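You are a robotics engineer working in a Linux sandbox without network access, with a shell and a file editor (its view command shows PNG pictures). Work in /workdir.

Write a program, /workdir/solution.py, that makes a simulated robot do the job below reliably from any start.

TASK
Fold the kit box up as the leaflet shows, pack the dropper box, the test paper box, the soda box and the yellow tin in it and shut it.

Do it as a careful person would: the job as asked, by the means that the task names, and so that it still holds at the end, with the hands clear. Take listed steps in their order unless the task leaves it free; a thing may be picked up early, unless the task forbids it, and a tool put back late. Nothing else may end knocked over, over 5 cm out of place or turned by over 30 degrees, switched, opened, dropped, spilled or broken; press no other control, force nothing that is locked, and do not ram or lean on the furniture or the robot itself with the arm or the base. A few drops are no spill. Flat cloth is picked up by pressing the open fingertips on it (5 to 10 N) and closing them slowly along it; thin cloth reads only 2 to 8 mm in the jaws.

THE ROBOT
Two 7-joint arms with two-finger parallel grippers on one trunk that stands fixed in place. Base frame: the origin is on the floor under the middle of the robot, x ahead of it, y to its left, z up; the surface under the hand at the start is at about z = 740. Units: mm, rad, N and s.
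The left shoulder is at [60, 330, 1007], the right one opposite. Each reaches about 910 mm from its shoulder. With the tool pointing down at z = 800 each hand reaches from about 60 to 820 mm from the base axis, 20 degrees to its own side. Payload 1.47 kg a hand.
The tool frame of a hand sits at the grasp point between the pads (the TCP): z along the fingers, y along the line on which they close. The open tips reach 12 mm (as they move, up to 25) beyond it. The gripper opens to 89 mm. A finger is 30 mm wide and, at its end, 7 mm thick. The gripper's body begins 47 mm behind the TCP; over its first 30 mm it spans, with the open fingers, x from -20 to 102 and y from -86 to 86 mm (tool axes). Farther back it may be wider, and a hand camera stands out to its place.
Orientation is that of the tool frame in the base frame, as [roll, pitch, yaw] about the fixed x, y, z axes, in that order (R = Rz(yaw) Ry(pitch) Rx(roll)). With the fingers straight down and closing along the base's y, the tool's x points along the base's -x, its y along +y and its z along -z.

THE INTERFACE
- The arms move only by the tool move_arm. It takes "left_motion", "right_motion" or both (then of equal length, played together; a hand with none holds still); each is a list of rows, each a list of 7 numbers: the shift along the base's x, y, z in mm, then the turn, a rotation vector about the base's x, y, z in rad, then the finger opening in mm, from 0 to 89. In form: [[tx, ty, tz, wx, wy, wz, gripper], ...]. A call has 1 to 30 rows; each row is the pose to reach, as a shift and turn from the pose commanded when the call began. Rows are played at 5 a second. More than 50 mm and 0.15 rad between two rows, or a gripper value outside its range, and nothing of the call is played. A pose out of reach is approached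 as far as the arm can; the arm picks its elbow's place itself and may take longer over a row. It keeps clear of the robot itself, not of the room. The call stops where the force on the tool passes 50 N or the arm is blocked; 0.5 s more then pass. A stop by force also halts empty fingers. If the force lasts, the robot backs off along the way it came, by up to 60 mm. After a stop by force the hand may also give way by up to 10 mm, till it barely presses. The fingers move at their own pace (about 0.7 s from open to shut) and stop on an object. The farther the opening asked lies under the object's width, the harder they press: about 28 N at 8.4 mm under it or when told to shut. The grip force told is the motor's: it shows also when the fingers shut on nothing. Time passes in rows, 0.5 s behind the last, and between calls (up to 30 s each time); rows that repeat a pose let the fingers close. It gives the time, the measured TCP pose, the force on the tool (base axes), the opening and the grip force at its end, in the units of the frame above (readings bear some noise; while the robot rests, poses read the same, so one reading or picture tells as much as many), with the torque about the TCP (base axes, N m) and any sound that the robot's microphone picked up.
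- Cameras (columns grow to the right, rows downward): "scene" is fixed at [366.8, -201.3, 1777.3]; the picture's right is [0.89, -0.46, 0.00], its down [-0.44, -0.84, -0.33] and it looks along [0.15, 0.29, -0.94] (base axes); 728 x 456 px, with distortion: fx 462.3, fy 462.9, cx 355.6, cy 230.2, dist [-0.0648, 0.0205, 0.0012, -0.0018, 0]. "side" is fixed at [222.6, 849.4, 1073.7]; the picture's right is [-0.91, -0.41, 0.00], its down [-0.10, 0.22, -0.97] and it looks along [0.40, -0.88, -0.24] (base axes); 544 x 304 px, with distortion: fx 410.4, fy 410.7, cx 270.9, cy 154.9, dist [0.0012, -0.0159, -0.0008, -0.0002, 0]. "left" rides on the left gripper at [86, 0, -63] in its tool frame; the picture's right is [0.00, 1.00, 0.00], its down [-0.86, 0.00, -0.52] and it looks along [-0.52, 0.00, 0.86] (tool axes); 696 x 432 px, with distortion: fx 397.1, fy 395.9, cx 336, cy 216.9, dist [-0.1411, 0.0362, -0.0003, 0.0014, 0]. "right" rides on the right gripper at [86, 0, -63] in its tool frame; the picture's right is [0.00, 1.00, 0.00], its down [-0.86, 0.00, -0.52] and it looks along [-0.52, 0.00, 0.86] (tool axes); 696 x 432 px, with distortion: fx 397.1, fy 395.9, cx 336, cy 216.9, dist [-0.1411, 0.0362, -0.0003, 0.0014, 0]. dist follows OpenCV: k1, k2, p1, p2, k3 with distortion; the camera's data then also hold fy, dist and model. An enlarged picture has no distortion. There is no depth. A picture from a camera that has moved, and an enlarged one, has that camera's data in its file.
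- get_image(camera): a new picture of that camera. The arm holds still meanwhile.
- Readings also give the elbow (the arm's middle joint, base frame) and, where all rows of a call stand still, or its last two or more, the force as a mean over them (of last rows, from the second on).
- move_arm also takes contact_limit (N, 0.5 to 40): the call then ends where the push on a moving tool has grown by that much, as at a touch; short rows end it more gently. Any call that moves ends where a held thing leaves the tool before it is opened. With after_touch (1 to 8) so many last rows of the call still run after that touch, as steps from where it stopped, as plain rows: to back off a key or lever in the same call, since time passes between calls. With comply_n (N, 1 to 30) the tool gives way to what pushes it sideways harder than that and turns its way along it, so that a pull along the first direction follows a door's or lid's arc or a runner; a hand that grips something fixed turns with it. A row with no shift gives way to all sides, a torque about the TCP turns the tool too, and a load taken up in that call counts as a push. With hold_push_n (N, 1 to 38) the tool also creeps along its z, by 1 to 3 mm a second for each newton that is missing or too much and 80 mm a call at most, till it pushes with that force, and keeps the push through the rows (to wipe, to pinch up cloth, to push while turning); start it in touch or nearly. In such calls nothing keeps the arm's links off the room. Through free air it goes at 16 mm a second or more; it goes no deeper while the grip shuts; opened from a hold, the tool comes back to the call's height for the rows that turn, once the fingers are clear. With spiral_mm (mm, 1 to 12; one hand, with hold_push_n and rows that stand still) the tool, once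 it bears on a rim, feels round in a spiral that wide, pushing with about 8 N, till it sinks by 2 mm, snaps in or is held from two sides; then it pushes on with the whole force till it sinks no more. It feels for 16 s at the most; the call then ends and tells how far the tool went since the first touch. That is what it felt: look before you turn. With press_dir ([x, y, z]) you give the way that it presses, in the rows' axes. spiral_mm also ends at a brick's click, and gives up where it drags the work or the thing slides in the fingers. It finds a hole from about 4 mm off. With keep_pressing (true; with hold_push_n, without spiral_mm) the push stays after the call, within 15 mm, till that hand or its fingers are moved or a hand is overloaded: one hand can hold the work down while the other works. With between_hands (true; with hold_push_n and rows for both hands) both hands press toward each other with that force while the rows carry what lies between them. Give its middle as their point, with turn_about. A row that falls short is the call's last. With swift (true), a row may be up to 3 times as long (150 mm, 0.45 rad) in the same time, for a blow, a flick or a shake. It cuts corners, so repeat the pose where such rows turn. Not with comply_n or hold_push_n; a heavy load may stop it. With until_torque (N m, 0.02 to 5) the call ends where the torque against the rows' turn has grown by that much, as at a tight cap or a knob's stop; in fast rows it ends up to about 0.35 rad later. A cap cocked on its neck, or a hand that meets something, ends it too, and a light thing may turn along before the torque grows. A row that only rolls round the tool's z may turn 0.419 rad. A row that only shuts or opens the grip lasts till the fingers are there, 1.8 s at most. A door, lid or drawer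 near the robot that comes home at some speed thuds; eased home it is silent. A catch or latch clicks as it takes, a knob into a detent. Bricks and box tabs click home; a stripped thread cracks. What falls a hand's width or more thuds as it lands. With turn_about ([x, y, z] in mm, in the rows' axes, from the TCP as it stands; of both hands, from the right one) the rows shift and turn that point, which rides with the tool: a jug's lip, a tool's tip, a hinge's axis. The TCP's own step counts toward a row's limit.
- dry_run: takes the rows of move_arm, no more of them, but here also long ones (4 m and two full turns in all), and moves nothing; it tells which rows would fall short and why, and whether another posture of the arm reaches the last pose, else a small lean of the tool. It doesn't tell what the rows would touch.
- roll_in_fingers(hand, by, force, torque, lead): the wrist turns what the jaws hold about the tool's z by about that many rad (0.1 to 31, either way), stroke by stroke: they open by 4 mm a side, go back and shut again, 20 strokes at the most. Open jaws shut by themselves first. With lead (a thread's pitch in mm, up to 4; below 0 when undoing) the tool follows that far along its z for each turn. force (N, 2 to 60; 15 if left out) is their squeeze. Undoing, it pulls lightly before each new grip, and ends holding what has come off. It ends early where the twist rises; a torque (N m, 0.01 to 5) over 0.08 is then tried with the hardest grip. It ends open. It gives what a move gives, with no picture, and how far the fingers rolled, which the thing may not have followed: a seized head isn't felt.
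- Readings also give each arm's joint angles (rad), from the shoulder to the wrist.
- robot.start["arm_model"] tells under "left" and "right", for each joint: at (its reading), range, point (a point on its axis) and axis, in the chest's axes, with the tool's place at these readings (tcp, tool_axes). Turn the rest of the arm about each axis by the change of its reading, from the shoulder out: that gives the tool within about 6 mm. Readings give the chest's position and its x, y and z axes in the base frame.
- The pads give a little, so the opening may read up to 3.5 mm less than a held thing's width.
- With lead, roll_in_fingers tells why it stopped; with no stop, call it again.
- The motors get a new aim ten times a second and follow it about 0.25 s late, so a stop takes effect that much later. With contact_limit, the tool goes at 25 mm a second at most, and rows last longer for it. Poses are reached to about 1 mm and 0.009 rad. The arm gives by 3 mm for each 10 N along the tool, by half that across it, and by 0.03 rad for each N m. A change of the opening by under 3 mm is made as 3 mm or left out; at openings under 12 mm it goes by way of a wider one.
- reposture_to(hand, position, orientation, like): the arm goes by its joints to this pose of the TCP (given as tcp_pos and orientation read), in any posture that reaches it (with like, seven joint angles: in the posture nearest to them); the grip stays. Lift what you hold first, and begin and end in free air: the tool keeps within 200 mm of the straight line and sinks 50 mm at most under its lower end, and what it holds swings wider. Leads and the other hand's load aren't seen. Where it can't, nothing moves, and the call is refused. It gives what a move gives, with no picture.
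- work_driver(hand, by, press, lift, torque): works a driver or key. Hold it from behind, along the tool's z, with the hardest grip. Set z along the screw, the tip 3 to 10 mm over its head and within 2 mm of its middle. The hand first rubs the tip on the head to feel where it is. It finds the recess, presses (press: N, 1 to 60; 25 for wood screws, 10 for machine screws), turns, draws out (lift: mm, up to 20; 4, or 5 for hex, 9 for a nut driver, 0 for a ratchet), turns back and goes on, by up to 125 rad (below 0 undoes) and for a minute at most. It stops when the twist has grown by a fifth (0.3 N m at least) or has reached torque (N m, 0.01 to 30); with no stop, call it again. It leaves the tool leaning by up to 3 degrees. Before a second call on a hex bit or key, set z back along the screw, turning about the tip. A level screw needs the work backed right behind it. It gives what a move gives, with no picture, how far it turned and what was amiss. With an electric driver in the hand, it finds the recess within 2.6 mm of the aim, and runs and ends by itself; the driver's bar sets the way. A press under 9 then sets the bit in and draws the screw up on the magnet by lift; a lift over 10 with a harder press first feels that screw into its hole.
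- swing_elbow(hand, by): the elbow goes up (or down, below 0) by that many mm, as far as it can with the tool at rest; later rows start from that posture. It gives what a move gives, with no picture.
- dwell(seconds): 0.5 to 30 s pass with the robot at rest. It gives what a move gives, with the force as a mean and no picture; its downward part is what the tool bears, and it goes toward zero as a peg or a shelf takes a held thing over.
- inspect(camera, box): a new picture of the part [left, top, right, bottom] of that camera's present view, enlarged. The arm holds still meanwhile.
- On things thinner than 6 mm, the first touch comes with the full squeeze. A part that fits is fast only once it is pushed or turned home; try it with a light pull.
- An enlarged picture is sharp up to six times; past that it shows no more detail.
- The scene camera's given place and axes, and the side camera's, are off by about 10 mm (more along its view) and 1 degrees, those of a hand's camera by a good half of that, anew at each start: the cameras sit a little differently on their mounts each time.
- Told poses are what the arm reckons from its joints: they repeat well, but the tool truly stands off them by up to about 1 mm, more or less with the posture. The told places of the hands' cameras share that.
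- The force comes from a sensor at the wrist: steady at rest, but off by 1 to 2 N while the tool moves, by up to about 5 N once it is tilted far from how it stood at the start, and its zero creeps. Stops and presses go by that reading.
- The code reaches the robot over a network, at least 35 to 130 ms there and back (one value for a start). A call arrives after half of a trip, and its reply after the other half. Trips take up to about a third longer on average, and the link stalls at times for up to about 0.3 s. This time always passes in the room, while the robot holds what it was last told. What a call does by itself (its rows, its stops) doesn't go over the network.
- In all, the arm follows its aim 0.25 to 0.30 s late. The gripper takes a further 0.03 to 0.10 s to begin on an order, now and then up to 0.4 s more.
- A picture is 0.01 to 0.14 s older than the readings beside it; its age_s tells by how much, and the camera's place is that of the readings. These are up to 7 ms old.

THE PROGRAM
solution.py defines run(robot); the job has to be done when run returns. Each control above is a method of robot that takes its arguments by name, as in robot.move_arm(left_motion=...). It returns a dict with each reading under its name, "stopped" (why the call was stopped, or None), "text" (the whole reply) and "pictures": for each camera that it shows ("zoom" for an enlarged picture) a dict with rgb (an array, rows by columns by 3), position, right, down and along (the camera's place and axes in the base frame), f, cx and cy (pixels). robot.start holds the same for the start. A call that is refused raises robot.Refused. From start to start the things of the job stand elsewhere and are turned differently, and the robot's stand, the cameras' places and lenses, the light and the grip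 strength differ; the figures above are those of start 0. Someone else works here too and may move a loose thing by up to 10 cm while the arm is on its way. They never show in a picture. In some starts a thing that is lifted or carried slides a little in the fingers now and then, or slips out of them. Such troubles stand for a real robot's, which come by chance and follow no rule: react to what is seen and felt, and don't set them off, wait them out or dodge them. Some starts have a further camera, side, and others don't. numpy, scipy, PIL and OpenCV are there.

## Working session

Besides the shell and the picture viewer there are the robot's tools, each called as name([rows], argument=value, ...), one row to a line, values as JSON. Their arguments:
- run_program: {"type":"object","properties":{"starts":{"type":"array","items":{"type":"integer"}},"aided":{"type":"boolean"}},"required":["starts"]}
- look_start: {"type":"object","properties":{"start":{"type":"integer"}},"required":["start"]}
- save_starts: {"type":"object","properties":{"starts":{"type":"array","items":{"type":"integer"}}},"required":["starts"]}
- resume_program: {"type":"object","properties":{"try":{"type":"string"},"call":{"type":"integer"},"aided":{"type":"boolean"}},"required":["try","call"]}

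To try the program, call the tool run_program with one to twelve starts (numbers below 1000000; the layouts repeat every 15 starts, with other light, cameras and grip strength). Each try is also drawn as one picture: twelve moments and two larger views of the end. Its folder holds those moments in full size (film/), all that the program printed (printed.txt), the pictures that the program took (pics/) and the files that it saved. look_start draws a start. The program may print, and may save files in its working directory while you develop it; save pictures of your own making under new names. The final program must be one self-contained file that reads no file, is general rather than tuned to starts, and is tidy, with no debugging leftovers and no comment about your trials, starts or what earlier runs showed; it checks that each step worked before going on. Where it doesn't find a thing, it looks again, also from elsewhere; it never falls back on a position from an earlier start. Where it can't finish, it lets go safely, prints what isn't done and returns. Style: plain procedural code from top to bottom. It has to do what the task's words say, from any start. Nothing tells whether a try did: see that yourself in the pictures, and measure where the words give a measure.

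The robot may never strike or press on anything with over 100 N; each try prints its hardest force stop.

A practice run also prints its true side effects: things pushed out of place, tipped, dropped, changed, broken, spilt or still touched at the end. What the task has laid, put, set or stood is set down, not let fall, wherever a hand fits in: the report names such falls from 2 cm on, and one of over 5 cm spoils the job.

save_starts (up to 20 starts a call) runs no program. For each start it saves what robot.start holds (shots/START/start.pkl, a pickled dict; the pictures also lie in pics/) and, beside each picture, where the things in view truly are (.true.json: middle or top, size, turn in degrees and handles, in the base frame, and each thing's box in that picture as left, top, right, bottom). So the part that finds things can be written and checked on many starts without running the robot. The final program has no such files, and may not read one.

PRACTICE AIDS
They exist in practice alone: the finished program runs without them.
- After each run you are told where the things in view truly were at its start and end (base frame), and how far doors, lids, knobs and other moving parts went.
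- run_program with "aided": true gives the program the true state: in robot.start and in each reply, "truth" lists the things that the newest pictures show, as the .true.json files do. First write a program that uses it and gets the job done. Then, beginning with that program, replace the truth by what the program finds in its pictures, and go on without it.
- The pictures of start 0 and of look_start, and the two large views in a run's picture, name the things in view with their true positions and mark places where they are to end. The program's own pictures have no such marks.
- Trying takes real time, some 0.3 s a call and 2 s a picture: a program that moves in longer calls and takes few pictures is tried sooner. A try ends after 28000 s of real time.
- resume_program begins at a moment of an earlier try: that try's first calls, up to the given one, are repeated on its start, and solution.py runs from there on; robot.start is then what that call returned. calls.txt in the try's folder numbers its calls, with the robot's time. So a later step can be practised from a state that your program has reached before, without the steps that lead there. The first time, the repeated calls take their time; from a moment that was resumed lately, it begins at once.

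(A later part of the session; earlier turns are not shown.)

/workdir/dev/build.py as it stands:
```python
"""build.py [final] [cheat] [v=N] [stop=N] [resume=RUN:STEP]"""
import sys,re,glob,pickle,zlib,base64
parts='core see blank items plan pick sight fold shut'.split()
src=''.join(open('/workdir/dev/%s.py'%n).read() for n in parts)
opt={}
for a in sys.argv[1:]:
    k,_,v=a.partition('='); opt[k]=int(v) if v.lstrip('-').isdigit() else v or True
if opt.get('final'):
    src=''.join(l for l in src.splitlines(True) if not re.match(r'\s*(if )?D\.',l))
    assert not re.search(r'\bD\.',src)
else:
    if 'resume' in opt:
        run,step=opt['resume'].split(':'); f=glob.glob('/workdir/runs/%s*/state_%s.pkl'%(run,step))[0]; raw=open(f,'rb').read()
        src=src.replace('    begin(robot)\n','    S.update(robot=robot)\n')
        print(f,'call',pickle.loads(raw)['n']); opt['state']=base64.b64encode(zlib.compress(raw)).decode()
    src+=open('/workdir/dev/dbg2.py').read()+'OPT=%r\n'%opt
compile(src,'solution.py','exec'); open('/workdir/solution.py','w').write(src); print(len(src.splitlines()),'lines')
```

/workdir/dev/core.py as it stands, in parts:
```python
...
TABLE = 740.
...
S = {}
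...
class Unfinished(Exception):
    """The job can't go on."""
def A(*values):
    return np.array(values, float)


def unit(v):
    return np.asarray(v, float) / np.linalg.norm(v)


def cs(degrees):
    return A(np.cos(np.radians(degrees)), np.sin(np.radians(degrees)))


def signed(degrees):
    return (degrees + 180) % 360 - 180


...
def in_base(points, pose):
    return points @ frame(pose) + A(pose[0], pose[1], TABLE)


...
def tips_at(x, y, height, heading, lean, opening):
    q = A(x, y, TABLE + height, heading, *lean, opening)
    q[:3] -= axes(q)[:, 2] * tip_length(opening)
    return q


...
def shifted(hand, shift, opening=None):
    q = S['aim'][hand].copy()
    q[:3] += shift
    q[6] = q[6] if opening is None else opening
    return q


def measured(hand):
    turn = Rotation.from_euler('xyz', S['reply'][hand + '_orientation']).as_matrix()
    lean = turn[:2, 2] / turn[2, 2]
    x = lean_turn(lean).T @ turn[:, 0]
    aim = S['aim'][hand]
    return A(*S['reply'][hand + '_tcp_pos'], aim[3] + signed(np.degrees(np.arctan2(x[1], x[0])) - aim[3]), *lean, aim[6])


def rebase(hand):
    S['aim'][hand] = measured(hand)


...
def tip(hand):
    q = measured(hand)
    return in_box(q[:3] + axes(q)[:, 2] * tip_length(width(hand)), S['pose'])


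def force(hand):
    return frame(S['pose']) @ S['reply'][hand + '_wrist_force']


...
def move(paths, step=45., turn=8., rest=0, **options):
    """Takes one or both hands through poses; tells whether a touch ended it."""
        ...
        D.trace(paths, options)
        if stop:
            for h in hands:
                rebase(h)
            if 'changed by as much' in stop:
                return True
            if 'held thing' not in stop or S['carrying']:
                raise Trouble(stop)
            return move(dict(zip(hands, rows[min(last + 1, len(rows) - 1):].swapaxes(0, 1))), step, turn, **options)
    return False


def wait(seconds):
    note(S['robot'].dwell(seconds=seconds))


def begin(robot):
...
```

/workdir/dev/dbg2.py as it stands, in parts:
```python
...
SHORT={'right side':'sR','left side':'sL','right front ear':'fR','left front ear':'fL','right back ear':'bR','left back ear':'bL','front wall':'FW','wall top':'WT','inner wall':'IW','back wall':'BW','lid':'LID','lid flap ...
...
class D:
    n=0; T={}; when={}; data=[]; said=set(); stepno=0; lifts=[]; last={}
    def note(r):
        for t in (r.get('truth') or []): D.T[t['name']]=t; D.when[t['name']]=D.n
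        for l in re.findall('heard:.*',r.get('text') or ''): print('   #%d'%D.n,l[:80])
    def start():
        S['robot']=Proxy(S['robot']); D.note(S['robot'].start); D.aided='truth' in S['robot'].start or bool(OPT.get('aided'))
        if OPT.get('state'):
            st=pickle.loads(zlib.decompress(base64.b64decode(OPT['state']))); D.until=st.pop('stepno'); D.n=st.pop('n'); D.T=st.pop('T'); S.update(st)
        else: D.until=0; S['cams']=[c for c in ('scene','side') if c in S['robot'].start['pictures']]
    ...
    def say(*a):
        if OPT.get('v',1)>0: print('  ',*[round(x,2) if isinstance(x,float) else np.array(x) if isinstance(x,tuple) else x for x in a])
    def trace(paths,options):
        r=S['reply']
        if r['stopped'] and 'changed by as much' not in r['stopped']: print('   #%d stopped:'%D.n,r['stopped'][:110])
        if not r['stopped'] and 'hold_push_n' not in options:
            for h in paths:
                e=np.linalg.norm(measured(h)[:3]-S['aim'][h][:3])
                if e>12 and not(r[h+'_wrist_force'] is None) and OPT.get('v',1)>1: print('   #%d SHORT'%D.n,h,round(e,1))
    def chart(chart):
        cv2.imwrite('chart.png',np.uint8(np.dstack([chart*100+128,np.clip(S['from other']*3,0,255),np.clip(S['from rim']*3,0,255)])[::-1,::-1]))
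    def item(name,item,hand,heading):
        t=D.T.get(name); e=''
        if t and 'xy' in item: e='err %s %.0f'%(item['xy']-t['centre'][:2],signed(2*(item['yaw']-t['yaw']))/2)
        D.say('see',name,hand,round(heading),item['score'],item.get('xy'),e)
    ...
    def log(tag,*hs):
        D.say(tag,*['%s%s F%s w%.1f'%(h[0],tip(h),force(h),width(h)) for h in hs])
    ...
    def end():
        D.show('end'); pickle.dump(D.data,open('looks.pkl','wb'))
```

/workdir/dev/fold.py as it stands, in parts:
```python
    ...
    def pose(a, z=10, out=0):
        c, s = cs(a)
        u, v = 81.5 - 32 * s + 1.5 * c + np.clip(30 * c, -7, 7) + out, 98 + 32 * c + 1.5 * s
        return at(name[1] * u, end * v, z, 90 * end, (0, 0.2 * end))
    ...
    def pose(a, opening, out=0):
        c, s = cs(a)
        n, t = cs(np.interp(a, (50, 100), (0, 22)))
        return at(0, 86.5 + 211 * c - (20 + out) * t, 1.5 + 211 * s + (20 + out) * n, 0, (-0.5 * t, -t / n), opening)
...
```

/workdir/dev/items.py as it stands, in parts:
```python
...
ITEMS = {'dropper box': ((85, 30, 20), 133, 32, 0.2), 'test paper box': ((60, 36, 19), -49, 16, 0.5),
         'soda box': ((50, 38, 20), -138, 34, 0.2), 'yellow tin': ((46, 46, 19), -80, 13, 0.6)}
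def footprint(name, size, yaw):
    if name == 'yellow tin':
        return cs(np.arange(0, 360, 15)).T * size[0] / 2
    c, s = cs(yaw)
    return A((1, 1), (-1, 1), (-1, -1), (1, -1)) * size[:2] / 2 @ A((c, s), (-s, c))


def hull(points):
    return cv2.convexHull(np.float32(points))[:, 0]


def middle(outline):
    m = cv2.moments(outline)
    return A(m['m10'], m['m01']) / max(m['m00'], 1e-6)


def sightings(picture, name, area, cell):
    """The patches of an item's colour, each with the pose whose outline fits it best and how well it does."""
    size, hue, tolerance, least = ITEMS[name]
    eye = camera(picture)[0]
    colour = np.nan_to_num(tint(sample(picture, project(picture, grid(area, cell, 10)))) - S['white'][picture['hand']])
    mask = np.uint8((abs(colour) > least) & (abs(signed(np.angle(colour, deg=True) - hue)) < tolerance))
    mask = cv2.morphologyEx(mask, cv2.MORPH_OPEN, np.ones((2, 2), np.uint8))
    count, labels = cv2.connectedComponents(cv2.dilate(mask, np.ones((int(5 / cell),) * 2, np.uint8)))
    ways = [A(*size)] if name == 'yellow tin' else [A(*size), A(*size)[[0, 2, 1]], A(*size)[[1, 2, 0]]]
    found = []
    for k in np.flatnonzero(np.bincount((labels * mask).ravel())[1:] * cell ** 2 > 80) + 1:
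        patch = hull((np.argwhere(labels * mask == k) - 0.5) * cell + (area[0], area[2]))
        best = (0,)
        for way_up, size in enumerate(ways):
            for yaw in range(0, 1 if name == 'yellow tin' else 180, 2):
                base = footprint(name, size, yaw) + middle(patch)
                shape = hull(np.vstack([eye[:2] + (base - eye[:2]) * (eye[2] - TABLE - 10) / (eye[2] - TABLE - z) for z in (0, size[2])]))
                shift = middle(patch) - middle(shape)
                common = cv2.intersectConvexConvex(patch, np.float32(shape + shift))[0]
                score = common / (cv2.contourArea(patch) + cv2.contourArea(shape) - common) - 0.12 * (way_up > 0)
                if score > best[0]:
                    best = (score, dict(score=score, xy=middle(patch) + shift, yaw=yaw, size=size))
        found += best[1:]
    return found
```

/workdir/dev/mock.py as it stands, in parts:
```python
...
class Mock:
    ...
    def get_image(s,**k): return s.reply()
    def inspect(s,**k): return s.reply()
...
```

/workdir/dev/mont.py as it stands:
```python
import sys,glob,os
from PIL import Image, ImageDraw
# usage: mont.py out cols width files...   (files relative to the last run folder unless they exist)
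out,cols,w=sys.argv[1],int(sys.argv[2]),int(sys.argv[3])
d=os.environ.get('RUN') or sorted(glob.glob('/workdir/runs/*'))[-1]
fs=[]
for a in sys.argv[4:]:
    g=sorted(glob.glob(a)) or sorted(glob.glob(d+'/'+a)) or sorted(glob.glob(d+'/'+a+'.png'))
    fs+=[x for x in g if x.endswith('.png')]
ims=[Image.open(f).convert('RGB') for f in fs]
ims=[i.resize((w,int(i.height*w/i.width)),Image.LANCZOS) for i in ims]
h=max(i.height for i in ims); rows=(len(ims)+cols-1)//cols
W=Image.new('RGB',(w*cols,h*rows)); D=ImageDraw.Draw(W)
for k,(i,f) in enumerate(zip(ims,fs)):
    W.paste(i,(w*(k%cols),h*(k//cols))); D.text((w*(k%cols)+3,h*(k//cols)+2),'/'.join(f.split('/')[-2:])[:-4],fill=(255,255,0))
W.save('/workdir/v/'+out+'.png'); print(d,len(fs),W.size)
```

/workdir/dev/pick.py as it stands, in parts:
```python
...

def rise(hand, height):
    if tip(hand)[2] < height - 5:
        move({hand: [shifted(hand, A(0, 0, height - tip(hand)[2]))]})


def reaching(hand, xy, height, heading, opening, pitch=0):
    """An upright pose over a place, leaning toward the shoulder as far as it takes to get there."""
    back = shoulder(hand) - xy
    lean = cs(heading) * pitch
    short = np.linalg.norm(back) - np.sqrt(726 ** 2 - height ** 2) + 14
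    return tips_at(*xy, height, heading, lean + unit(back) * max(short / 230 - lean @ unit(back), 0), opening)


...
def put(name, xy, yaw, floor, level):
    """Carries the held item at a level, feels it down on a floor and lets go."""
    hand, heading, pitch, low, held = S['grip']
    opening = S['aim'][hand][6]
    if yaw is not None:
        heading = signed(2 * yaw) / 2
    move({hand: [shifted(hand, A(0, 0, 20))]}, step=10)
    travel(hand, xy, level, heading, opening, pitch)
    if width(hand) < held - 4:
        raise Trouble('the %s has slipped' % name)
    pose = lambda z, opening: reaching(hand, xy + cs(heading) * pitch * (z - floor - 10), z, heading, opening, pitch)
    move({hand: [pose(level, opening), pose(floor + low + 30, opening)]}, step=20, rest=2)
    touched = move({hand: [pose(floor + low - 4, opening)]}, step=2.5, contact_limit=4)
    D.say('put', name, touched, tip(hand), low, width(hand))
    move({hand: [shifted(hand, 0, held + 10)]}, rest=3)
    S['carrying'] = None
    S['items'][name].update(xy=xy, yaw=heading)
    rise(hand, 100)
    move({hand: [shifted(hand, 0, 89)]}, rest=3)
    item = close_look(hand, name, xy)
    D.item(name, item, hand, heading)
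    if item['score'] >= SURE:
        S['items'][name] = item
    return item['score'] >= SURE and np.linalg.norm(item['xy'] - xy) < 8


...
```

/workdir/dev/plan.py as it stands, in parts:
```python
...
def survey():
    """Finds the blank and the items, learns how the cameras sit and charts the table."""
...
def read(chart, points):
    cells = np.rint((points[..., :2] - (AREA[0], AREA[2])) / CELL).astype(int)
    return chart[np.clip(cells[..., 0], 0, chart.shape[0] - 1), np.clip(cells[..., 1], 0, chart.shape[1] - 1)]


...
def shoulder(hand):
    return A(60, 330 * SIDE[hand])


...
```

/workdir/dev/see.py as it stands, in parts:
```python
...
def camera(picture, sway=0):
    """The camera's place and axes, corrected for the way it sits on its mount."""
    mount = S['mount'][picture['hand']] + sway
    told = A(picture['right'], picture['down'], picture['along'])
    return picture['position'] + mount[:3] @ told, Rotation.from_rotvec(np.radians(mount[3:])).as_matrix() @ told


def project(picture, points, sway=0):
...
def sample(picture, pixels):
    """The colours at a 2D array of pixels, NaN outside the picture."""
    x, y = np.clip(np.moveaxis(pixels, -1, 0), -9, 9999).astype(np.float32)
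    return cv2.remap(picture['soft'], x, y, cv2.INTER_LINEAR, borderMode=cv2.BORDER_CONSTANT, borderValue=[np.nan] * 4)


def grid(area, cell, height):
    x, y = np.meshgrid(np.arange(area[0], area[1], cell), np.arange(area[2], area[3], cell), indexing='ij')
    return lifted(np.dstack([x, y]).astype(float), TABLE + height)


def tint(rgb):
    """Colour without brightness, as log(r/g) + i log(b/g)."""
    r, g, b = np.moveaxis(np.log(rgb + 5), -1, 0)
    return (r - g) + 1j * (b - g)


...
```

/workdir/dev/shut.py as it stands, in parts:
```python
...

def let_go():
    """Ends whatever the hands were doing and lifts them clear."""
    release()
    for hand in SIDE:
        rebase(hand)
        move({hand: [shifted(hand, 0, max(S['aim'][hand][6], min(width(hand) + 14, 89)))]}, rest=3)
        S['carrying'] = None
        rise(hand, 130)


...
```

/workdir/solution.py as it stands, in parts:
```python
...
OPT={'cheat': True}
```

```bash
cd /workdir; head -125 runs/032_start5/printed.txt | cut -c1-190; sed -n 325,336p runs/032_start5/calls.txt | cut -c1-250
```

```text
== 1 #0 t=0 survey
   survey 0 0.6819966 0.98 [ 1.1  0.7 -1.5  0.5 -0.7  0.2] [ 4.2 -6.1 10.5 -0.3 -0.7 -0.4]
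   survey 1 0.8892391 0.98 [ 1.   0.7 -1.5  0.5 -0.7  0.2] [ 4.1 -6.1 10.5 -0.3 -0.7 -0.4]
== 2 #6 t=14 bringing the blank into reach [564.  73. 180.]
   stock 689 [630.2 113.  182.8] [630.6 113.8 182.9]
   arrange [630.2 113.  182.8] [564.  73. 180.]
   stock 722 [572.5  71.3 179.9] [572.3  71.6 179.8]
   arrange [572.5  71.3 179.9] [564.  73. 180.]
   stock 718 [565.8  73.1 179.8] [565.6  73.6 179.8]
   arrange [565.8  73.1 179.8] [564.  73. 180.]
== 3 #31 t=68 folding a side ('side', 1)
   #35 F [565.6  73.5 179.7] 
   hold floor rear r[ 2.7 33.2  9.6] F[-8.4  4.9 26.5] w0.0
   #42 F [568.7  75.4 179.6] 
   lift 1.2 [44.3  1.1] [41.  12.1] [35.5 24.2] [24.3 37.1] [ 9.5 -2.3  4.4]
   over l[ 26.7 -34.8  29.3] F[3.8 0.5 3.5] w53.3
   #60 F [565.9  75.7 181.3] side+=79
== 4 #60 t=127 folding a side ('side', -1)
   #64 F [565.9  75.7 181.3] 
   lift 0.7 [46.   0.4] [44.1  8.6] [38.1 18.4] [12.7 27.4] [0.1 0.1 0. ]
   over l[-27.5 -34.7  28.6] F[-1.6  1.5  5. ] w52.4
   #82 F [571.8  72.7 177.9] side-=77
== 5 #82 t=169 folding a back ear ('back ear', -1)
   #88 L [561.   70.6 177.9] 
   hold floor front l[  2.6 -34.8   9.2] F[-9.8 -3.1 26.9] w0.0
   #95 L [563.4  69.7 177.7] 
   #103 L [564.4  69.4 177.6] side-=72 back ea-=86
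== 6 #103 t=201 folding a back ear ('back ear', 1)
   #107 L [564.6  69.4 177.7] 
   #115 L [565.3  69.2 177.9] side+=76 back ea+=84
== 7 #115 t=220 folding a front ear ('front ear', -1)
   #121 F [564.   69.6 177.9] 
   hold floor rear r[ 3.  32.9  9.6] F[-9.   5.2 27.1] w0.0
   #128 F [567.8  71.7 177.9] 
   #136 F [568.7  72.2 178. ] front e-=86
== 8 #136 t=253 folding a front ear ('front ear', 1)
   #140 F [568.7  72.2 178. ] 
   #148 F [569.2  72.4 178.1] front e+=85
== 9 #148 t=273 raising the front wall
   #152 F [569.2  72.4 178.1] 
   lift 0.8 [48.   0.6] [46.7 13.1] [43.  25.8] [34.5 39. ] [-1.1 -8.6  3.3]
   over l[   0.7 -114.3   42.9] F[ 0.6 -2.6  1.6] w52.0
   pinch l[  -1.2 -135.2   19.6] F[-1.6  1.5  0.8] w2.9
   #172 F [569.8  72.2 178. ] front w=40 wall to=35
== 10 #172 t=315 locking the front wall
   #176 F [569.8  72.2 178. ] 
   down l[  0.1 -74.5  19.5] F[0.2 0.9 2.6] w36.4
   closing l[  0.3 -78.1  15.7] F[0.1 0.8 3.9] w28.8
   closing l[  0.3 -79.6  15.8] F[0.1 1.9 3.5] w22.0
   closing l[  0.3 -80.1  15.4] F[-1.9  2.4  6.1] w16.4
   seat l[  0.4 -83.6  16. ] F[-6.  -1.4 15.6] w9.2
   #191 F [569.8  72.4 178.1] front w=89 wall to=73 inner w=105 side+=88 front e+=89 side-=88 front e-=89
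   #197 L [563.6  69.6 178.2] 
   #200 heard: click, click
   hold front wall l[  1.5 -75.7  52. ] F[-7.7 -1.5 21.7] w0.0
== 11 #203 t=364 folding a wing ('wing', 1)
   #207 L [564.2  70.1 178. ] wall to=88 inner w=90
   hold lid l[  3.2 177.6   9.1] F[-8.5 -5.5 26.6] w0.0
   #214 L [567.4  67.3 178.3] 
   lift 1.2 [37.6  1.3] [33.8 10.1] [28.7 20.2] [20.1 30.4] [9.5 1.3 4.2]
   over r[ 25.4 244.6  17.5] F[ 1.  -0.   5.1] w52.7
   #232 L [570.1  66.9 176.5] wing+=89
== 12 #232 t=412 folding a wing ('wing', -1)
   #236 L [570.1  66.9 176.5] 
   lift 1.1 [37.4  0.5] [35.9  6.9] [30.7 14.9] [21.8 26.1] [-12.9   3.    4.9]
   over r[-23.9 244.   18. ] F[-1.6 -2.4  5.3] w52.7
   #254 L [565.4  69.4 179. ] wing-=88
== 13 #254 t=450 folding the flap flap
   #258 L [565.3  69.4 179. ] 
   lift 1.0 [38.4  0.8] [37.1  9.7] [33.7 18.6] [25.4 29.8] [-3.1  9.9  5.7]
   over r[  0.8 249.5  13.9] F[0.1 0.6 4. ] w52.4
   #276 L [565.4  69.1 179. ] flap=94
== 14 #276 t=490 raising the back wall
   #282 L [560.3  69.6 178.6] 
   hold front wall l[  1.5 -75.3  51.8] F[-7.5 -0.7 21. ] w0.0
   #289 L [561.6  69.4 178.3] 
   flap r[  0.1 297.3  21.7] F[ 0.6 -1.2  0.1] w2.9
   up r[ -0.9  41.7 226.8] F[-3.1  0.7  1.1] w3.2
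   #294 up [561.6  68.6 177.5] wall to=90 inner w=88 back wa=90 lid=12 flap=8 back ea+=90
   #301 L [564.2  68.  178. ] back wa=40 lid=0 flap=50 back ea+=85
== 15 #303 t=540 packing the dropper box dropper box
   see dropper box right 6 0.94 [ 667.2 -340.9] err [1.2 1.1] 0
   grip dropper box 29.5 6.0 [0. 0.]
   put dropper box True [-24.6  34.5   7.9] 6.0 29.5
   see dropper box right -2 0.97 [535.3  35.3] err [-2.7  1.3] 0
== 16 #320 t=574 packing the yellow tin yellow tin
   see yellow tin left 0 0.87 [769.2 316.6] err [1.2 1.6] -48
   grip yellow tin 45.5 5.0 [0. 0.]
   #332 stopped: stopped in row 5 (left hand): the force on the tool passed its limit at 70 N (the readings are from after the 
packing the yellow tin: stopped in row 5 (left hand): the force on the tool passed its limit at 70 N (the readings are from after the stop); the commanded pose is now the measured one
   see yellow tin left 0 0.49 [645.6 486.7] err [ 33.6 460.7] -45
   see yellow tin left 0 0.37 [644.2 491.5] err [ 32.2 465.5] -45
   see yellow tin left 0 0 None 
   see yellow tin left 0 0.77 [609.6  27.4] err [-2.4  1.4] -45
   see yellow tin left 0 0 None 
   see yellow tin left 0 0.78 [609.7  27.1] err [-3.3  2.1] -45
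   see yellow tin left 0 0 None 
   see yellow tin left 0 0.79 [609.9  27.3] err [-3.1  2.3] -45
packing the yellow tin: the yellow tin can't be taken
   see yellow tin left 0 0 None 
   see yellow tin left 0 0.83 [609.3  26.9] err [-3.7  1.9] -45
   see yellow tin left 0 0 None 
   see yellow tin left 0 0.83 [609.4  26.8] err [-3.6  1.8] -45
   see yellow tin left 0 0 None 
   see yellow tin left 0 0.82 [609.4  26.9] err [-3.6  1.9] -45
   see yellow tin left 0 0 None 
   see yellow tin left 0 0.82 [609.2  26.9] err [-3.8  1.9] -45
packing the yellow tin: the yellow tin can't be taken
   see yellow tin left 0 0 None 
   see yellow tin left 0 0.83 [609.7  26.7] err [-3.3  1.7] -45
   see yellow tin left 0 0 None 
   see yellow tin left 0 0.82 [609.8  26.7] err [-3.2  1.7] -45
   see yellow tin left 0 0 None 
   see yellow tin left 0 0.82 [610.  27.] err [-3.  2.] -45
   see yellow tin left 0 0 None 
   see yellow tin left 0 0.83 [609.6  26.8] err [-3.4  1.8] -45
packing the yellow tin: the yellow tin can't be taken
   see yellow tin left 0 0 None 
   see yellow tin left 0 0.81 [609.4  27.1] err [-3.6  2.1] -45
   see yellow tin left 0 0 None 
   see yellow tin left 0 0.82 [609.3  26.9] err [-3.7  1.9] -45
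   see yellow tin left 0 0 None 
   see yellow tin left 0 0.82 [609.4  27.1] err [-3.6  2.1] -45
   see yellow tin left 0 0 None 
   see yellow tin left 0 0.84 [609.3  26.9] err [-3.7  1.9] -45
325 584.8 s get_image
326 586.5 s move_arm
327 588.6 s move_arm
328 590.0 s move_arm
329 591.0 s move_arm
330 593.1 s move_arm
331 597.7 s move_arm
332 599.3 s move_arm
333 601.8 s move_arm
334 603.0 s move_arm
335 604.5 s move_arm
336 606.5 s move_arm
```

```bash
cd /workdir/dev; python3 - <<'E'
p='dbg2.py'; s=open(p).read()
s=s.replace("""print('   #%d stopped:'%D.n,r['stopped'][:110])""","""
            print('   #%d stopped:'%D.n,r['stopped'][:90],*['%s%s F%s'%(h[0],tip(h),force(h)) for h in paths])
            if 'held thing' not in r['stopped']: D.snap('stop%d'%D.n)""")
s=s.replace("""    def chart(chart):""","""    def snap(name,X=None,size=330):
        X=in_base(A(0,20,50),S['pose']) if X is None else X
        for c in S['cams']:
            P=S['robot'].get_image(camera=c)['pictures'][c]; H,W=P['rgb'].shape[:2]
            d=X-P['position']; z=d@P['along']; u=P['f']*(d@P['right'])/z+P['cx']; v=P['f']*(d@P['down'])/z+P['cy']
            hh=min(size/2*P['f']/z,H/2); ww=hh*W/H; u=np.clip(u,ww,W-ww); v=np.clip(v,hh,H-hh)
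            Z=S['robot'].inspect(camera=c,box=[int(b) for b in (u-ww,v-hh,u+ww,v+hh)])['pictures']['zoom']
            cv2.imwrite('%s_%s.png'%(name,c),np.asarray(Z['rgb'])[...,::-1])
    def chart(chart):""")
s=s.replace("round(x,2) if isinstance(x,float)","round(float(x),2) if isinstance(x,(float,np.floating))")
open(p,'w').write(s)
p='pick.py'; s=open(p).read()
s=s.replace("""    move({hand: [pose(level, opening), pose(floor + low + 30, opening)]}, step=20, rest=2)
""","""    D.log('over', hand); D.snap('over'); print(S['aim'][hand], pose(level, opening), pose(floor + low + 30, opening))
    move({hand: [pose(level, opening), pose(floor + low + 30, opening)]}, step=20, rest=2)
""")
open(p,'w').write(s)
p='shut.py'; s=open(p).read()
s=s.replace("""            let_go()
    raise Unfinished(what""","""            let_go()
            if D.quit(): break
    raise Unfinished(what""")
open(p,'w').write(s)
p='dbg2.py'; s=open(p).read()
s=s.replace("""    def chart(chart):""","""    def quit(): return OPT.get('quit')
    def chart(chart):""")
open(p,'w').write(s)
E
python3 build.py cheat aided resume=032:16 stop=16 quit
```

```text
/workdir/runs/032_start5/state_16.pkl call 320
1255 lines
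```

resume_program(try="032_start5", call=320, aided=true)

```text
start 5: the program ran to its end; ended at 617 s after 29 calls; force stops 1, the hardest at 79 N; side effects: none; picture: runs/033_start5/film.png
truly, at the start (base frame, mm): kit box middle [631.0, 114.0, 741.0], turned -177.0 degrees; dropper box middle [666.0, -342.0, 750.0], turned -174.0 degrees; kit box inside top [631.0, 112.0, 743.0], turned -177.0 degrees; test paper box middle [488.0, 331.0, 749.0], turned -132.0 degrees; soda box middle [462.0, -425.0, 750.0], turned -86.0 degrees; yellow tin middle [768.0, 315.0, 749.0], turned -132.0 degrees; kit box right front ear middle [520.0, 221.0, 741.0], turned to -0.0 degrees (shut 90.0, open 0.0); kit box right side middle [525.0, 109.0, 741.0], turned to 0.0 degrees (shut 90.0, open 0.0); kit box right lid wing middle [545.0, -110.0, 741.0], turned to 0.0 degrees (shut 90.0, open 0.0); kit box front wall middle [625.0, 224.0, 741.0], turned to -0.0 degrees (shut 90.0, open 0.0); kit box right back ear middle [530.0, -1.0, 741.0], turned to 0.0 degrees (shut 90.0, open 0.0); kit box wall top middle [624.0, 252.0, 741.0], turned to -0.0 degrees (shut 90.0, open 0.0); kit box inner wall middle [623.0, 279.0, 741.0], turned to 0.0 degrees (shut 90.0, open 0.0); kit box lid flap middle [646.0, -203.0, 741.0], turned to 0.0 degrees (shut 90.0, open 0.0); kit box lid middle [641.0, -102.0, 741.0], turned to 0.0 degrees (shut 90.0, open 0.0); kit box back wall middle [636.0, 3.0, 741.0], turned to -0.0 degrees (shut 90.0, open 0.0)
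truly, at the end (base frame, mm): kit box middle [568.0, 66.0, 741.0], turned 178.0 degrees; dropper box middle [546.0, 29.0, 753.0], turned 178.0 degrees; kit box inside top [568.0, 64.0, 743.0], turned 178.0 degrees; test paper box middle [488.0, 331.0, 749.0], turned -132.0 degrees; soda box middle [462.0, -425.0, 750.0], turned -86.0 degrees; yellow tin middle [613.0, 28.0, 752.0], turned -135.0 degrees; clothes peg middle [495.0, 506.0, 745.0], turned -70.0 degrees; kit box lid flap middle [562.0, -187.0, 892.0], turned to 50.1 degrees (shut 90.0, open 0.0); silica gel tin middle [495.0, -561.0, 746.0], turned -90.0 degrees; peg pot middle [610.0, 491.0, 760.0], turned -90.0 degrees; small crucible middle [510.0, -641.0, 754.0], turned -90.0 degrees; crucible shelf middle [610.0, -561.0, 754.0], turned -20.0 degrees; kit box right lid wing middle [486.0, -111.0, 839.0], turned to 88.2 degrees (shut 90.0, open 0.0); kit box wall top middle [571.0, 149.0, 789.0], turned to 92.0 degrees (shut 90.0, open 0.0); kit box lid middle [563.0, -122.0, 822.0], turned to -0.7 degrees (shut 90.0, open 0.0); kit box front wall middle [571.0, 153.0, 766.0], turned to 89.4 degrees (shut 90.0, open 0.0)
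truly, parts that move: kit box right front ear turns from 90 (shut) to 0 (open) degrees: -0 at the start, -0.2 to 147.1 on the way, 89.6 at the end; kit box right side turns from 90 (shut) to 0 (open) degrees: 0 at the start, 0 to 130.9 on the way, 89.4 at the end; kit box right lid wing turns from 90 (shut) to 0 (open) degrees: 0 at the start, 0 to 149.6 on the way, 88.2 at the end; kit box front wall turns from 90 (shut) to 0 (open) degrees: -0 at the start, -0 to 91.7 on the way, 89.4 at the end; kit box right back ear turns from 90 (shut) to 0 (open) degrees: 0 at the start, -0.2 to 146.9 on the way, 86.5 at the end; kit box wall top turns from 90 (shut) to 0 (open) degrees: -0 at the start, -0 to 92.7 on the way, 92 at the end; kit box inner wall turns from 90 (shut) to 0 (open) degrees: 0 at the start, -6.6 to 109.2 on the way, 87.2 at the end; kit box lid flap turns from 90 (shut) to 0 (open) degrees: 0 at the start, 0 to 159.9 on the way, 50.1 at the end
== 16 #320 t=574 packing the yellow tin yellow tin
   see yellow tin left 0 0.87 [769.  316.4] err [1.  1.4] -48
   grip yellow tin 45.5 5.0 [0. 0.]
   over l[43.1 35.2 13.9] F[-0.6  0.5 -0.5] w45.5
[607.4  31.4 874.3 358.    0.    0.   37. ] [607.4  31.4 874.3  -2.    0.    0.   37. ] [607.4  31.4 802.3  -2.    0.    0.   37. ]
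   #336 stopped: stopped in row 5 (left hand): the force on the tool passed its limit at 79 N (the readings l[51.3 37.8  3.6] F[-1.9 -1.5  6.5]
packing the yellow tin: stopped in row 5 (left hand): the force on the tool passed its limit at 79 N (the readings are from after the stop); the commanded pose is now the measured one
Not done: packing the yellow tin did not work.
   #349 end [568.4  65.8 178.4] front w=89 wall to=92 back wa=38 flap=50 side+=89 front e+=89 back ea+=85 wing+=89 back ea-=86 wing-=88
```

```bash
cd /workdir/dev
python3 - <<'E'
p='pick.py'; s=open(p).read()
s=s.replace("""    D.log('over', hand); D.snap('over'); print(S['aim'][hand], pose(level, opening), pose(floor + low + 30, opening))
""","")
s=s.replace('''def rise(hand, height):
    if tip(hand)[2] < height - 5:
        move({hand: [shifted(hand, A(0, 0, height - tip(hand)[2]))]})


def reaching(hand, xy, height, heading, opening, pitch=0):
    """An upright pose over a place, leaning toward the shoulder as far as it takes to get there."""
    back = shoulder(hand) - xy
    lean = cs(heading) * pitch
    short = np.linalg.norm(back) - np.sqrt(726 ** 2 - height ** 2) + 14
    return tips_at(*xy, height, heading, lean + unit(back) * max(short / 230 - lean @ unit(back), 0), opening)
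''','''def overreach(hand, xy, height, lean):
    """How far a place lies beyond the arm's reach, as a shift toward the shoulder."""
    back = shoulder(hand) - xy
    return unit(back) * max(np.linalg.norm(back) - np.sqrt(726 ** 2 - height ** 2) + 14 - 230 * lean @ unit(back), 0)


def rise(hand, height):
    up = height - tip(hand)[2]
    if up > 5:
        q = S['aim'][hand]
        move({hand: [shifted(hand, A(0, 0, min(up, 50))), shifted(hand, A(*overreach(hand, q[:2], height, q[4:6]), up))]})


def reaching(hand, xy, height, heading, opening, pitch=0):
    """An upright pose over a place, leaning toward the shoulder as far as it takes to get there."""
    lean = cs(heading) * pitch
    return tips_at(*xy, height, heading, lean + overreach(hand, xy, height, lean) / 230, opening)
''')
open(p,'w').write(s)
p='core.py'; s=open(p).read()
s=s.replace("""step, turn, **options)
    return False
""","""step, turn, **options)
        for h in hands:
            short = np.linalg.norm(measured(h)[:3] - S['aim'][h][:3])
            if 'hold_push_n' not in options and short > 5 + np.linalg.norm(force(h)):
                D.say('#%d SHORT' % D.n, h, short, force(h))
                rebase(h)
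    return False
""")
open(p,'w').write(s)
p='dbg2.py'; s=open(p).read()
s=s.replace("""                if e>12 and not(r[h+'_wrist_force'] is None) and OPT.get('v',1)>1: print('   #%d SHORT'%D.n,h,round(e,1))""","""                D.errs.append((D.n,h,e,np.linalg.norm(force(h)),measured(h)[:3]-S['aim'][h][:3]))""")
s=s.replace("lifts=[]; last={}","lifts=[]; last={}; errs=[]")
s=s.replace("pickle.dump(D.data,open('looks.pkl','wb'))","pickle.dump(D.data,open('looks.pkl','wb')); pickle.dump(D.errs,open('errs.pkl','wb'))")
open(p,'w').write(s)
E
python3 build.py cheat aided resume=032:16 quit
```

```text
/workdir/runs/032_start5/state_16.pkl call 320
1265 lines
```

resume_program(try="032_start5", call=320, aided=true)

```text
start 5: the program ran to its end; ended at 682 s after 61 calls; force stops 0; side effects: none; picture: runs/034_start5/film.png
truly, at the start (base frame, mm): kit box middle [631.0, 114.0, 741.0], turned -177.0 degrees; dropper box middle [666.0, -342.0, 750.0], turned -174.0 degrees; kit box inside top [631.0, 112.0, 743.0], turned -177.0 degrees; test paper box middle [488.0, 331.0, 749.0], turned -132.0 degrees; soda box middle [462.0, -425.0, 750.0], turned -86.0 degrees; yellow tin middle [768.0, 315.0, 749.0], turned -132.0 degrees; kit box right front ear middle [520.0, 221.0, 741.0], turned to -0.0 degrees (shut 90.0, open 0.0); kit box right side middle [525.0, 109.0, 741.0], turned to 0.0 degrees (shut 90.0, open 0.0); kit box right lid wing middle [545.0, -110.0, 741.0], turned to 0.0 degrees (shut 90.0, open 0.0); kit box front wall middle [625.0, 224.0, 741.0], turned to -0.0 degrees (shut 90.0, open 0.0); kit box right back ear middle [530.0, -1.0, 741.0], turned to 0.0 degrees (shut 90.0, open 0.0); kit box wall top middle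 [624.0, 252.0, 741.0], turned to -0.0 degrees (shut 90.0, open 0.0); kit box inner wall middle [623.0, 279.0, 741.0], turned to 0.0 degrees (shut 90.0, open 0.0); kit box lid flap middle [646.0, -203.0, 741.0], turned to 0.0 degrees (shut 90.0, open 0.0); kit box lid middle [641.0, -102.0, 741.0], turned to 0.0 degrees (shut 90.0, open 0.0); kit box back wall middle [636.0, 3.0, 741.0], turned to -0.0 degrees (shut 90.0, open 0.0)
truly, at the end (base frame, mm): kit box middle [560.0, 71.0, 741.0], turned 179.0 degrees; dropper box middle [538.0, 34.0, 753.0], turned 178.0 degrees; kit box inside top [560.0, 69.0, 743.0], turned 179.0 degrees; test paper box middle [534.0, 91.0, 752.0], turned -2.0 degrees; soda box middle [462.0, -425.0, 750.0], turned -86.0 degrees; yellow tin middle [606.0, 31.0, 752.0], turned -134.0 degrees; silica gel tin middle [495.0, -561.0, 746.0], turned -90.0 degrees; kit box lid flap middle [554.0, -180.0, 893.0], turned to 50.1 degrees (shut 90.0, open 0.0); clothes peg middle [495.0, 506.0, 745.0], turned -70.0 degrees; crucible shelf middle [610.0, -561.0, 754.0], turned -20.0 degrees; small crucible middle [510.0, -641.0, 754.0], turned -90.0 degrees; peg pot middle [610.0, 491.0, 760.0], turned -90.0 degrees; kit box right lid wing middle [478.0, -105.0, 839.0], turned to 88.2 degrees (shut 90.0, open 0.0); kit box lid middle [555.0, -117.0, 823.0], turned to -0.4 degrees (shut 90.0, open 0.0); small crucible middle [510.0, -711.0, 754.0], turned -90.0 degrees; kit box wall top middle [562.0, 154.0, 789.0], turned to 92.0 degrees (shut 90.0, open 0.0)
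truly, parts that move: kit box right front ear turns from 90 (shut) to 0 (open) degrees: -0 at the start, -0 to -0 on the way, -0 at the end; kit box right side turns from 90 (shut) to 0 (open) degrees: 0 at the start, 0 to 89.4 on the way, 89.4 at the end; kit box right lid wing turns from 90 (shut) to 0 (open) degrees: 0 at the start, 0 to 88.2 on the way, 88.2 at the end; kit box front wall turns from 90 (shut) to 0 (open) degrees: -0 at the start, -0 to 89.4 on the way, 89.4 at the end; kit box right back ear turns from 90 (shut) to 0 (open) degrees: 0 at the start, 0 to 86.5 on the way, 86.5 at the end; kit box wall top turns from 90 (shut) to 0 (open) degrees: -0 at the start, -0 to 92 on the way, 92 at the end; kit box inner wall turns from 90 (shut) to 0 (open) degrees: 0 at the start, 0 to 87.2 on the way, 87.2 at the end; kit box lid flap turns from 90 (shut) to 0 (open) degrees: 0 at the start, 0 to 50.1 on the way, 50.1 at the end
== 16 #320 t=574 packing the yellow tin yellow tin
   see yellow tin left 0 0.87 [769.1 316.4] err [1.1 1.4] -48
   grip yellow tin 45.5 5.0 [0. 0.]
   put yellow tin True [44.5 35.3  5.9] 5.0 45.5
   see yellow tin left -2 0.3 [610.8  41.1] err [ 4.8 10.1] -46
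== 17 #337 t=610 packing the test paper box test paper box
   see test paper box left 228 0.96 [489.2 332.1] err [1.2 1.1] 0
   grip test paper box 35.6 5.0 [-0. -0.]
   put test paper box True [-33.3 -21.6   6.2] 5.0 35.6
   see test paper box left -2 0.62 [542.1  94.7] err [8.1 3.7] -14
== 18 #353 t=642 packing the soda box soda box
   see soda box right 94 0.69 [ 459.7 -419.2] err [-2.3  5.8] -16
   see soda box right 78 0.95 [ 462.9 -426.1] err [ 0.9 -1.1] 0
   see soda box right 94 0.68 [ 459.8 -418.9] err [-2.2  6.1] -14
   see soda box right 80 0.95 [ 462.9 -426.1] err [ 0.9 -1.1] 0
   see soda box right 94 0.68 [ 459.9 -419.1] err [-2.1  5.9] -14
   see soda box right 80 0.94 [ 463.1 -426. ] err [ 1.1 -1. ] 0
   see soda box right 94 0.69 [ 460.1 -419.2] err [-1.9  5.8] -14
   see soda box right 80 0.95 [ 462.9 -426.1] err [ 0.9 -1.1] 0
packing the soda box: the soda box can't be taken
Not done: packing the soda box did not work.
   #381 end [560.  71. 179.] wall to=92 flap=50 wing-=88
```

```bash
cd /workdir; ls runs/034_start5/pics | head -40; python3 dev/mont.py out 2 640 $(ls runs/034_start5/pics/*left.png | sed -n 2,4p) $(ls runs/034_start5/pics/*right.png | sed -n 1,2p) $(ls runs/032_start5/pics/*right.png | tail -1)
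```

```text
368_right.json
368_right.png
373_left.json
373_left.png
386_left.json
386_left.png
390_left.json
390_left.png
403_left.json
403_left.png
407_right.json
407_right.png
410_right.json
410_right.png
412_right.json
412_right.png
415_right.json
415_right.png
417_right.json
417_right.png
420_right.json
420_right.png
423_right.json
423_right.png
426_right.json
426_right.png
431_scene.json
431_scene.png
432_side.json
432_side.png
/workdir/runs/034_start5 6 (1280, 1191)
```

View /workdir/v/out.png

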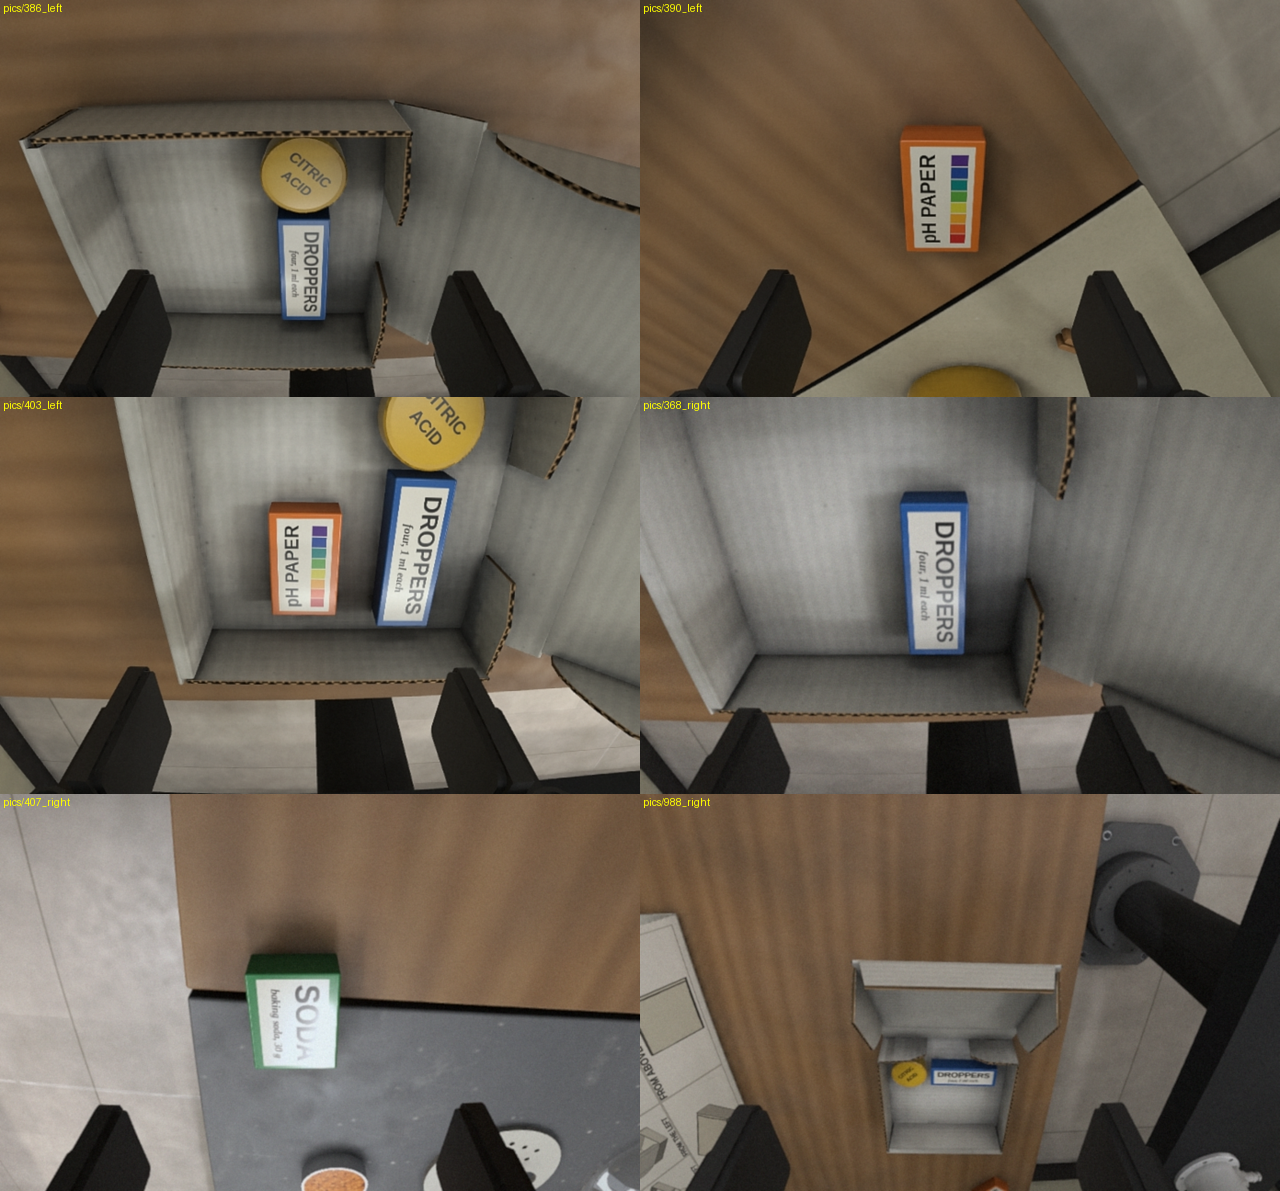

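```bash
cd /workdir/dev; python3 - <<'E'
p='items.py'; s=open(p).read()
i=s.index('def sightings')
s=s[:i]+'''def fit_patch(name, patch, eye):
    """The pose of an item whose outline, as seen from the eye, fits a patch best, and how well it does."""
    size = A(*ITEMS[name][0])
    best = {'score': 0}
    for way_up, size in enumerate([size] if name == 'yellow tin' else [size, size[[0, 2, 1]], size[[1, 2, 0]]]):
        for yaw in range(0, 1 if name == 'yellow tin' else 180, 2):
            base = footprint(name, size, yaw) + middle(patch)
            shape = hull(np.vstack([eye[:2] + (base - eye[:2]) * (eye[2] - TABLE - 10) / (eye[2] - TABLE - z) for z in (0, size[2])]))
            shift = middle(patch) - middle(shape)
            common = cv2.intersectConvexConvex(patch, np.float32(shape + shift))[0]
            score = common / (cv2.contourArea(patch) + cv2.contourArea(shape) - common) - 0.12 * (way_up > 0)
            if score > best['score']:
                best = dict(score=score, xy=middle(patch) + shift, yaw=yaw, size=size)
    return best


def best_of(items):
    return max(items + [{'score': 0}], key=lambda item: item['score'])


def sighting(picture, name, area, cell):
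    """An item's likeliest pose. Glare pales its colour, so patches are also grown from their strong parts."""
    _, hue, tolerance, least = ITEMS[name]
    colour = np.nan_to_num(tint(sample(picture, project(picture, grid(area, cell, 10)))) - S['white'][picture['hand']])
    strength = abs(colour) * (abs(signed(np.angle(colour, deg=True) - hue)) < tolerance) / least
    gap = np.ones((int(5 / cell),) * 2, np.uint8)
    found = []
    for level in (1, 0.65, 0.4, 1.5):
        mask = cv2.morphologyEx(np.uint8(strength > level), cv2.MORPH_OPEN, gap if name == 'yellow tin' else gap[:2, :2])
        labels = cv2.connectedComponents(cv2.dilate(mask, gap))[1] * mask
        for k in np.flatnonzero(np.bincount(labels[strength > 1], minlength=1)[1:] * cell ** 2 > 80) + 1:
            patch = hull((np.argwhere(labels == k) - 0.5) * cell + (area[0], area[2]))
            if 600 < cv2.contourArea(patch) < 9000:
                found.append(fit_patch(name, patch, camera(picture)[0]))
        if best_of(found)['score'] > 0.92:
            break
    return best_of(found)
'''
open(p,'w').write(s)
E
cat > off.py <<'E'
"""offline helpers"""
import sys,pickle,glob,json,time,re,numpy as np,cv2
sys.path.insert(0,'/workdir/dev')
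np.set_printoptions(precision=1,suppress=True,linewidth=200)
class Quiet:
    def __getattr__(s,k): return lambda *a,**k: None
def load(names='core see blank items plan pick sight fold shut'):
    G={'D':Quiet()}
    exec(''.join(open('/workdir/dev/%s.py'%n).read() for n in names.split()),G)
    G['S']['mount']={h:np.zeros(6) for h in('left','right')}
    return G
def state(G,run,step):
    G['S'].update(pickle.load(open(glob.glob('/workdir/runs/%s*/state_%s.pkl'%(run,step))[0],'rb')))
def soft(P):
    P['soft']=cv2.GaussianBlur(np.asarray(P['rgb'],np.float32),(0,0),0.7); return P
def picture(path,hand=None):
    path=glob.glob(path)[0]; P=json.load(open(path[:-4]+'.json')); P={k:(np.array(v) if isinstance(v,list) else v) for k,v in P.items()}
    P['rgb']=cv2.imread(path)[...,::-1].copy(); P['hand']=hand or path[:-4].split('_')[-1]; return soft(P)
def surveys():
    for f in sorted(glob.glob('/workdir/runs/*/survey.pkl')):
        d=pickle.load(open(f,'rb')); d['name']=f.split('/')[-2]
        for e in d['log']: e['P']['hand']=e['cam']; e['P']['g']=e['g']
        yield d
def save(name,rows):
    im=np.vstack([np.hstack(r) for r in rows]); cv2.imwrite('/workdir/v/%s.png'%name,np.nan_to_num(im).clip(0,255).astype(np.uint8)[...,::-1]); print(im.shape)
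E
cat ../runs/034_start5/pics/386_left.json | head -c 600; echo
cat > t8.py <<'E'
from off import *
G=load(); state(G,'034',17); S=G['S']
for f in sorted(glob.glob('/workdir/runs/034*/pics/*t.png'))[:8]:
    P=picture(f); c=P['position']; out=f[-14:]
    for n in G['ITEMS']:
        t=time.time(); it=G['sighting'](P,n,(c[0]-280,c[0]+190,c[1]-250,c[1]+250),0.8)
        if it['score']>0.2: out+=' | %s %.2f %s %d %.1fs'%(n[:4],it['score'],it['xy'],it['yaw'],time.time()-t)
    print(out)
E
python3 t8.py
```

```text
{"position": [693.6, 28.8, 925.0], "right": [-0.0387, -0.9993, 0.0005], "down": [-0.8554, 0.0335, 0.5169], "along": [-0.5165, 0.0196, -0.8561], "f": 397.1, "cx": 336.0, "cy": 216.9, "fy": 395.9, "dist": [-0.1411, 0.0362, -0.0003, 0.0014, 0], "model": "radial", "age_s": 0.04}
/368_right.png | drop 0.97 [535.3  35.3] 178 0.4s
s/373_left.png | yell 0.91 [768.2 315.8] 0 0.2s
s/386_left.png | drop 0.92 [532.7  35. ] 178 0.4s | yell 0.84 [602.2  32.4] 0 0.1s
s/390_left.png | test 0.97 [489.1 332. ] 48 0.2s | yell 0.48 [586.  460.8] 0 0.1s
s/403_left.png | drop 0.94 [535.9  34.7] 178 0.2s | test 0.63 [541.6  94.9] 164 0.3s | yell 0.68 [599.   31.7] 0 0.1s
/407_right.png | test 0.21 [ 496.7 -553.1] 102 0.3s | soda 0.94 [ 463.4 -425. ] 94 0.3s
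/410_right.png | soda 0.95 [ 462.8 -426.2] 94 0.2s
/412_right.png | test 0.25 [ 496.7 -555. ] 104 0.3s | soda 0.94 [ 463.3 -424.8] 94 0.3s
```

```bash
cd /workdir/dev; cat > t9.py <<'E'
from off import *
G=load(); state(G,'034',17); S=G['S']; globals().update({k:v for k,v in G.items() if k[0]!='_'})
P=picture('/workdir/runs/034*/pics/403_left.png'); area=(480,600,40,140)
rgb=sample(P,project(P,grid(area,0.4,10))); c=np.nan_to_num(tint(rgb)-S['white']['left'])
hue=np.angle(c,deg=True); sat=abs(c)
print(S['white'])
g=lambda m: np.dstack([m]*3)
save('out',[[rgb,g(sat*255),g((hue+49)*4+128),g(255*((abs(hue+49)<16)&(sat>0.2)))]])
E
python3 t9.py
```

```text
{'left': np.complex64(0.009874344-0.059144497j), 'right': np.complex64(0.00790143-0.027213812j)}
(300, 1000, 3)
```

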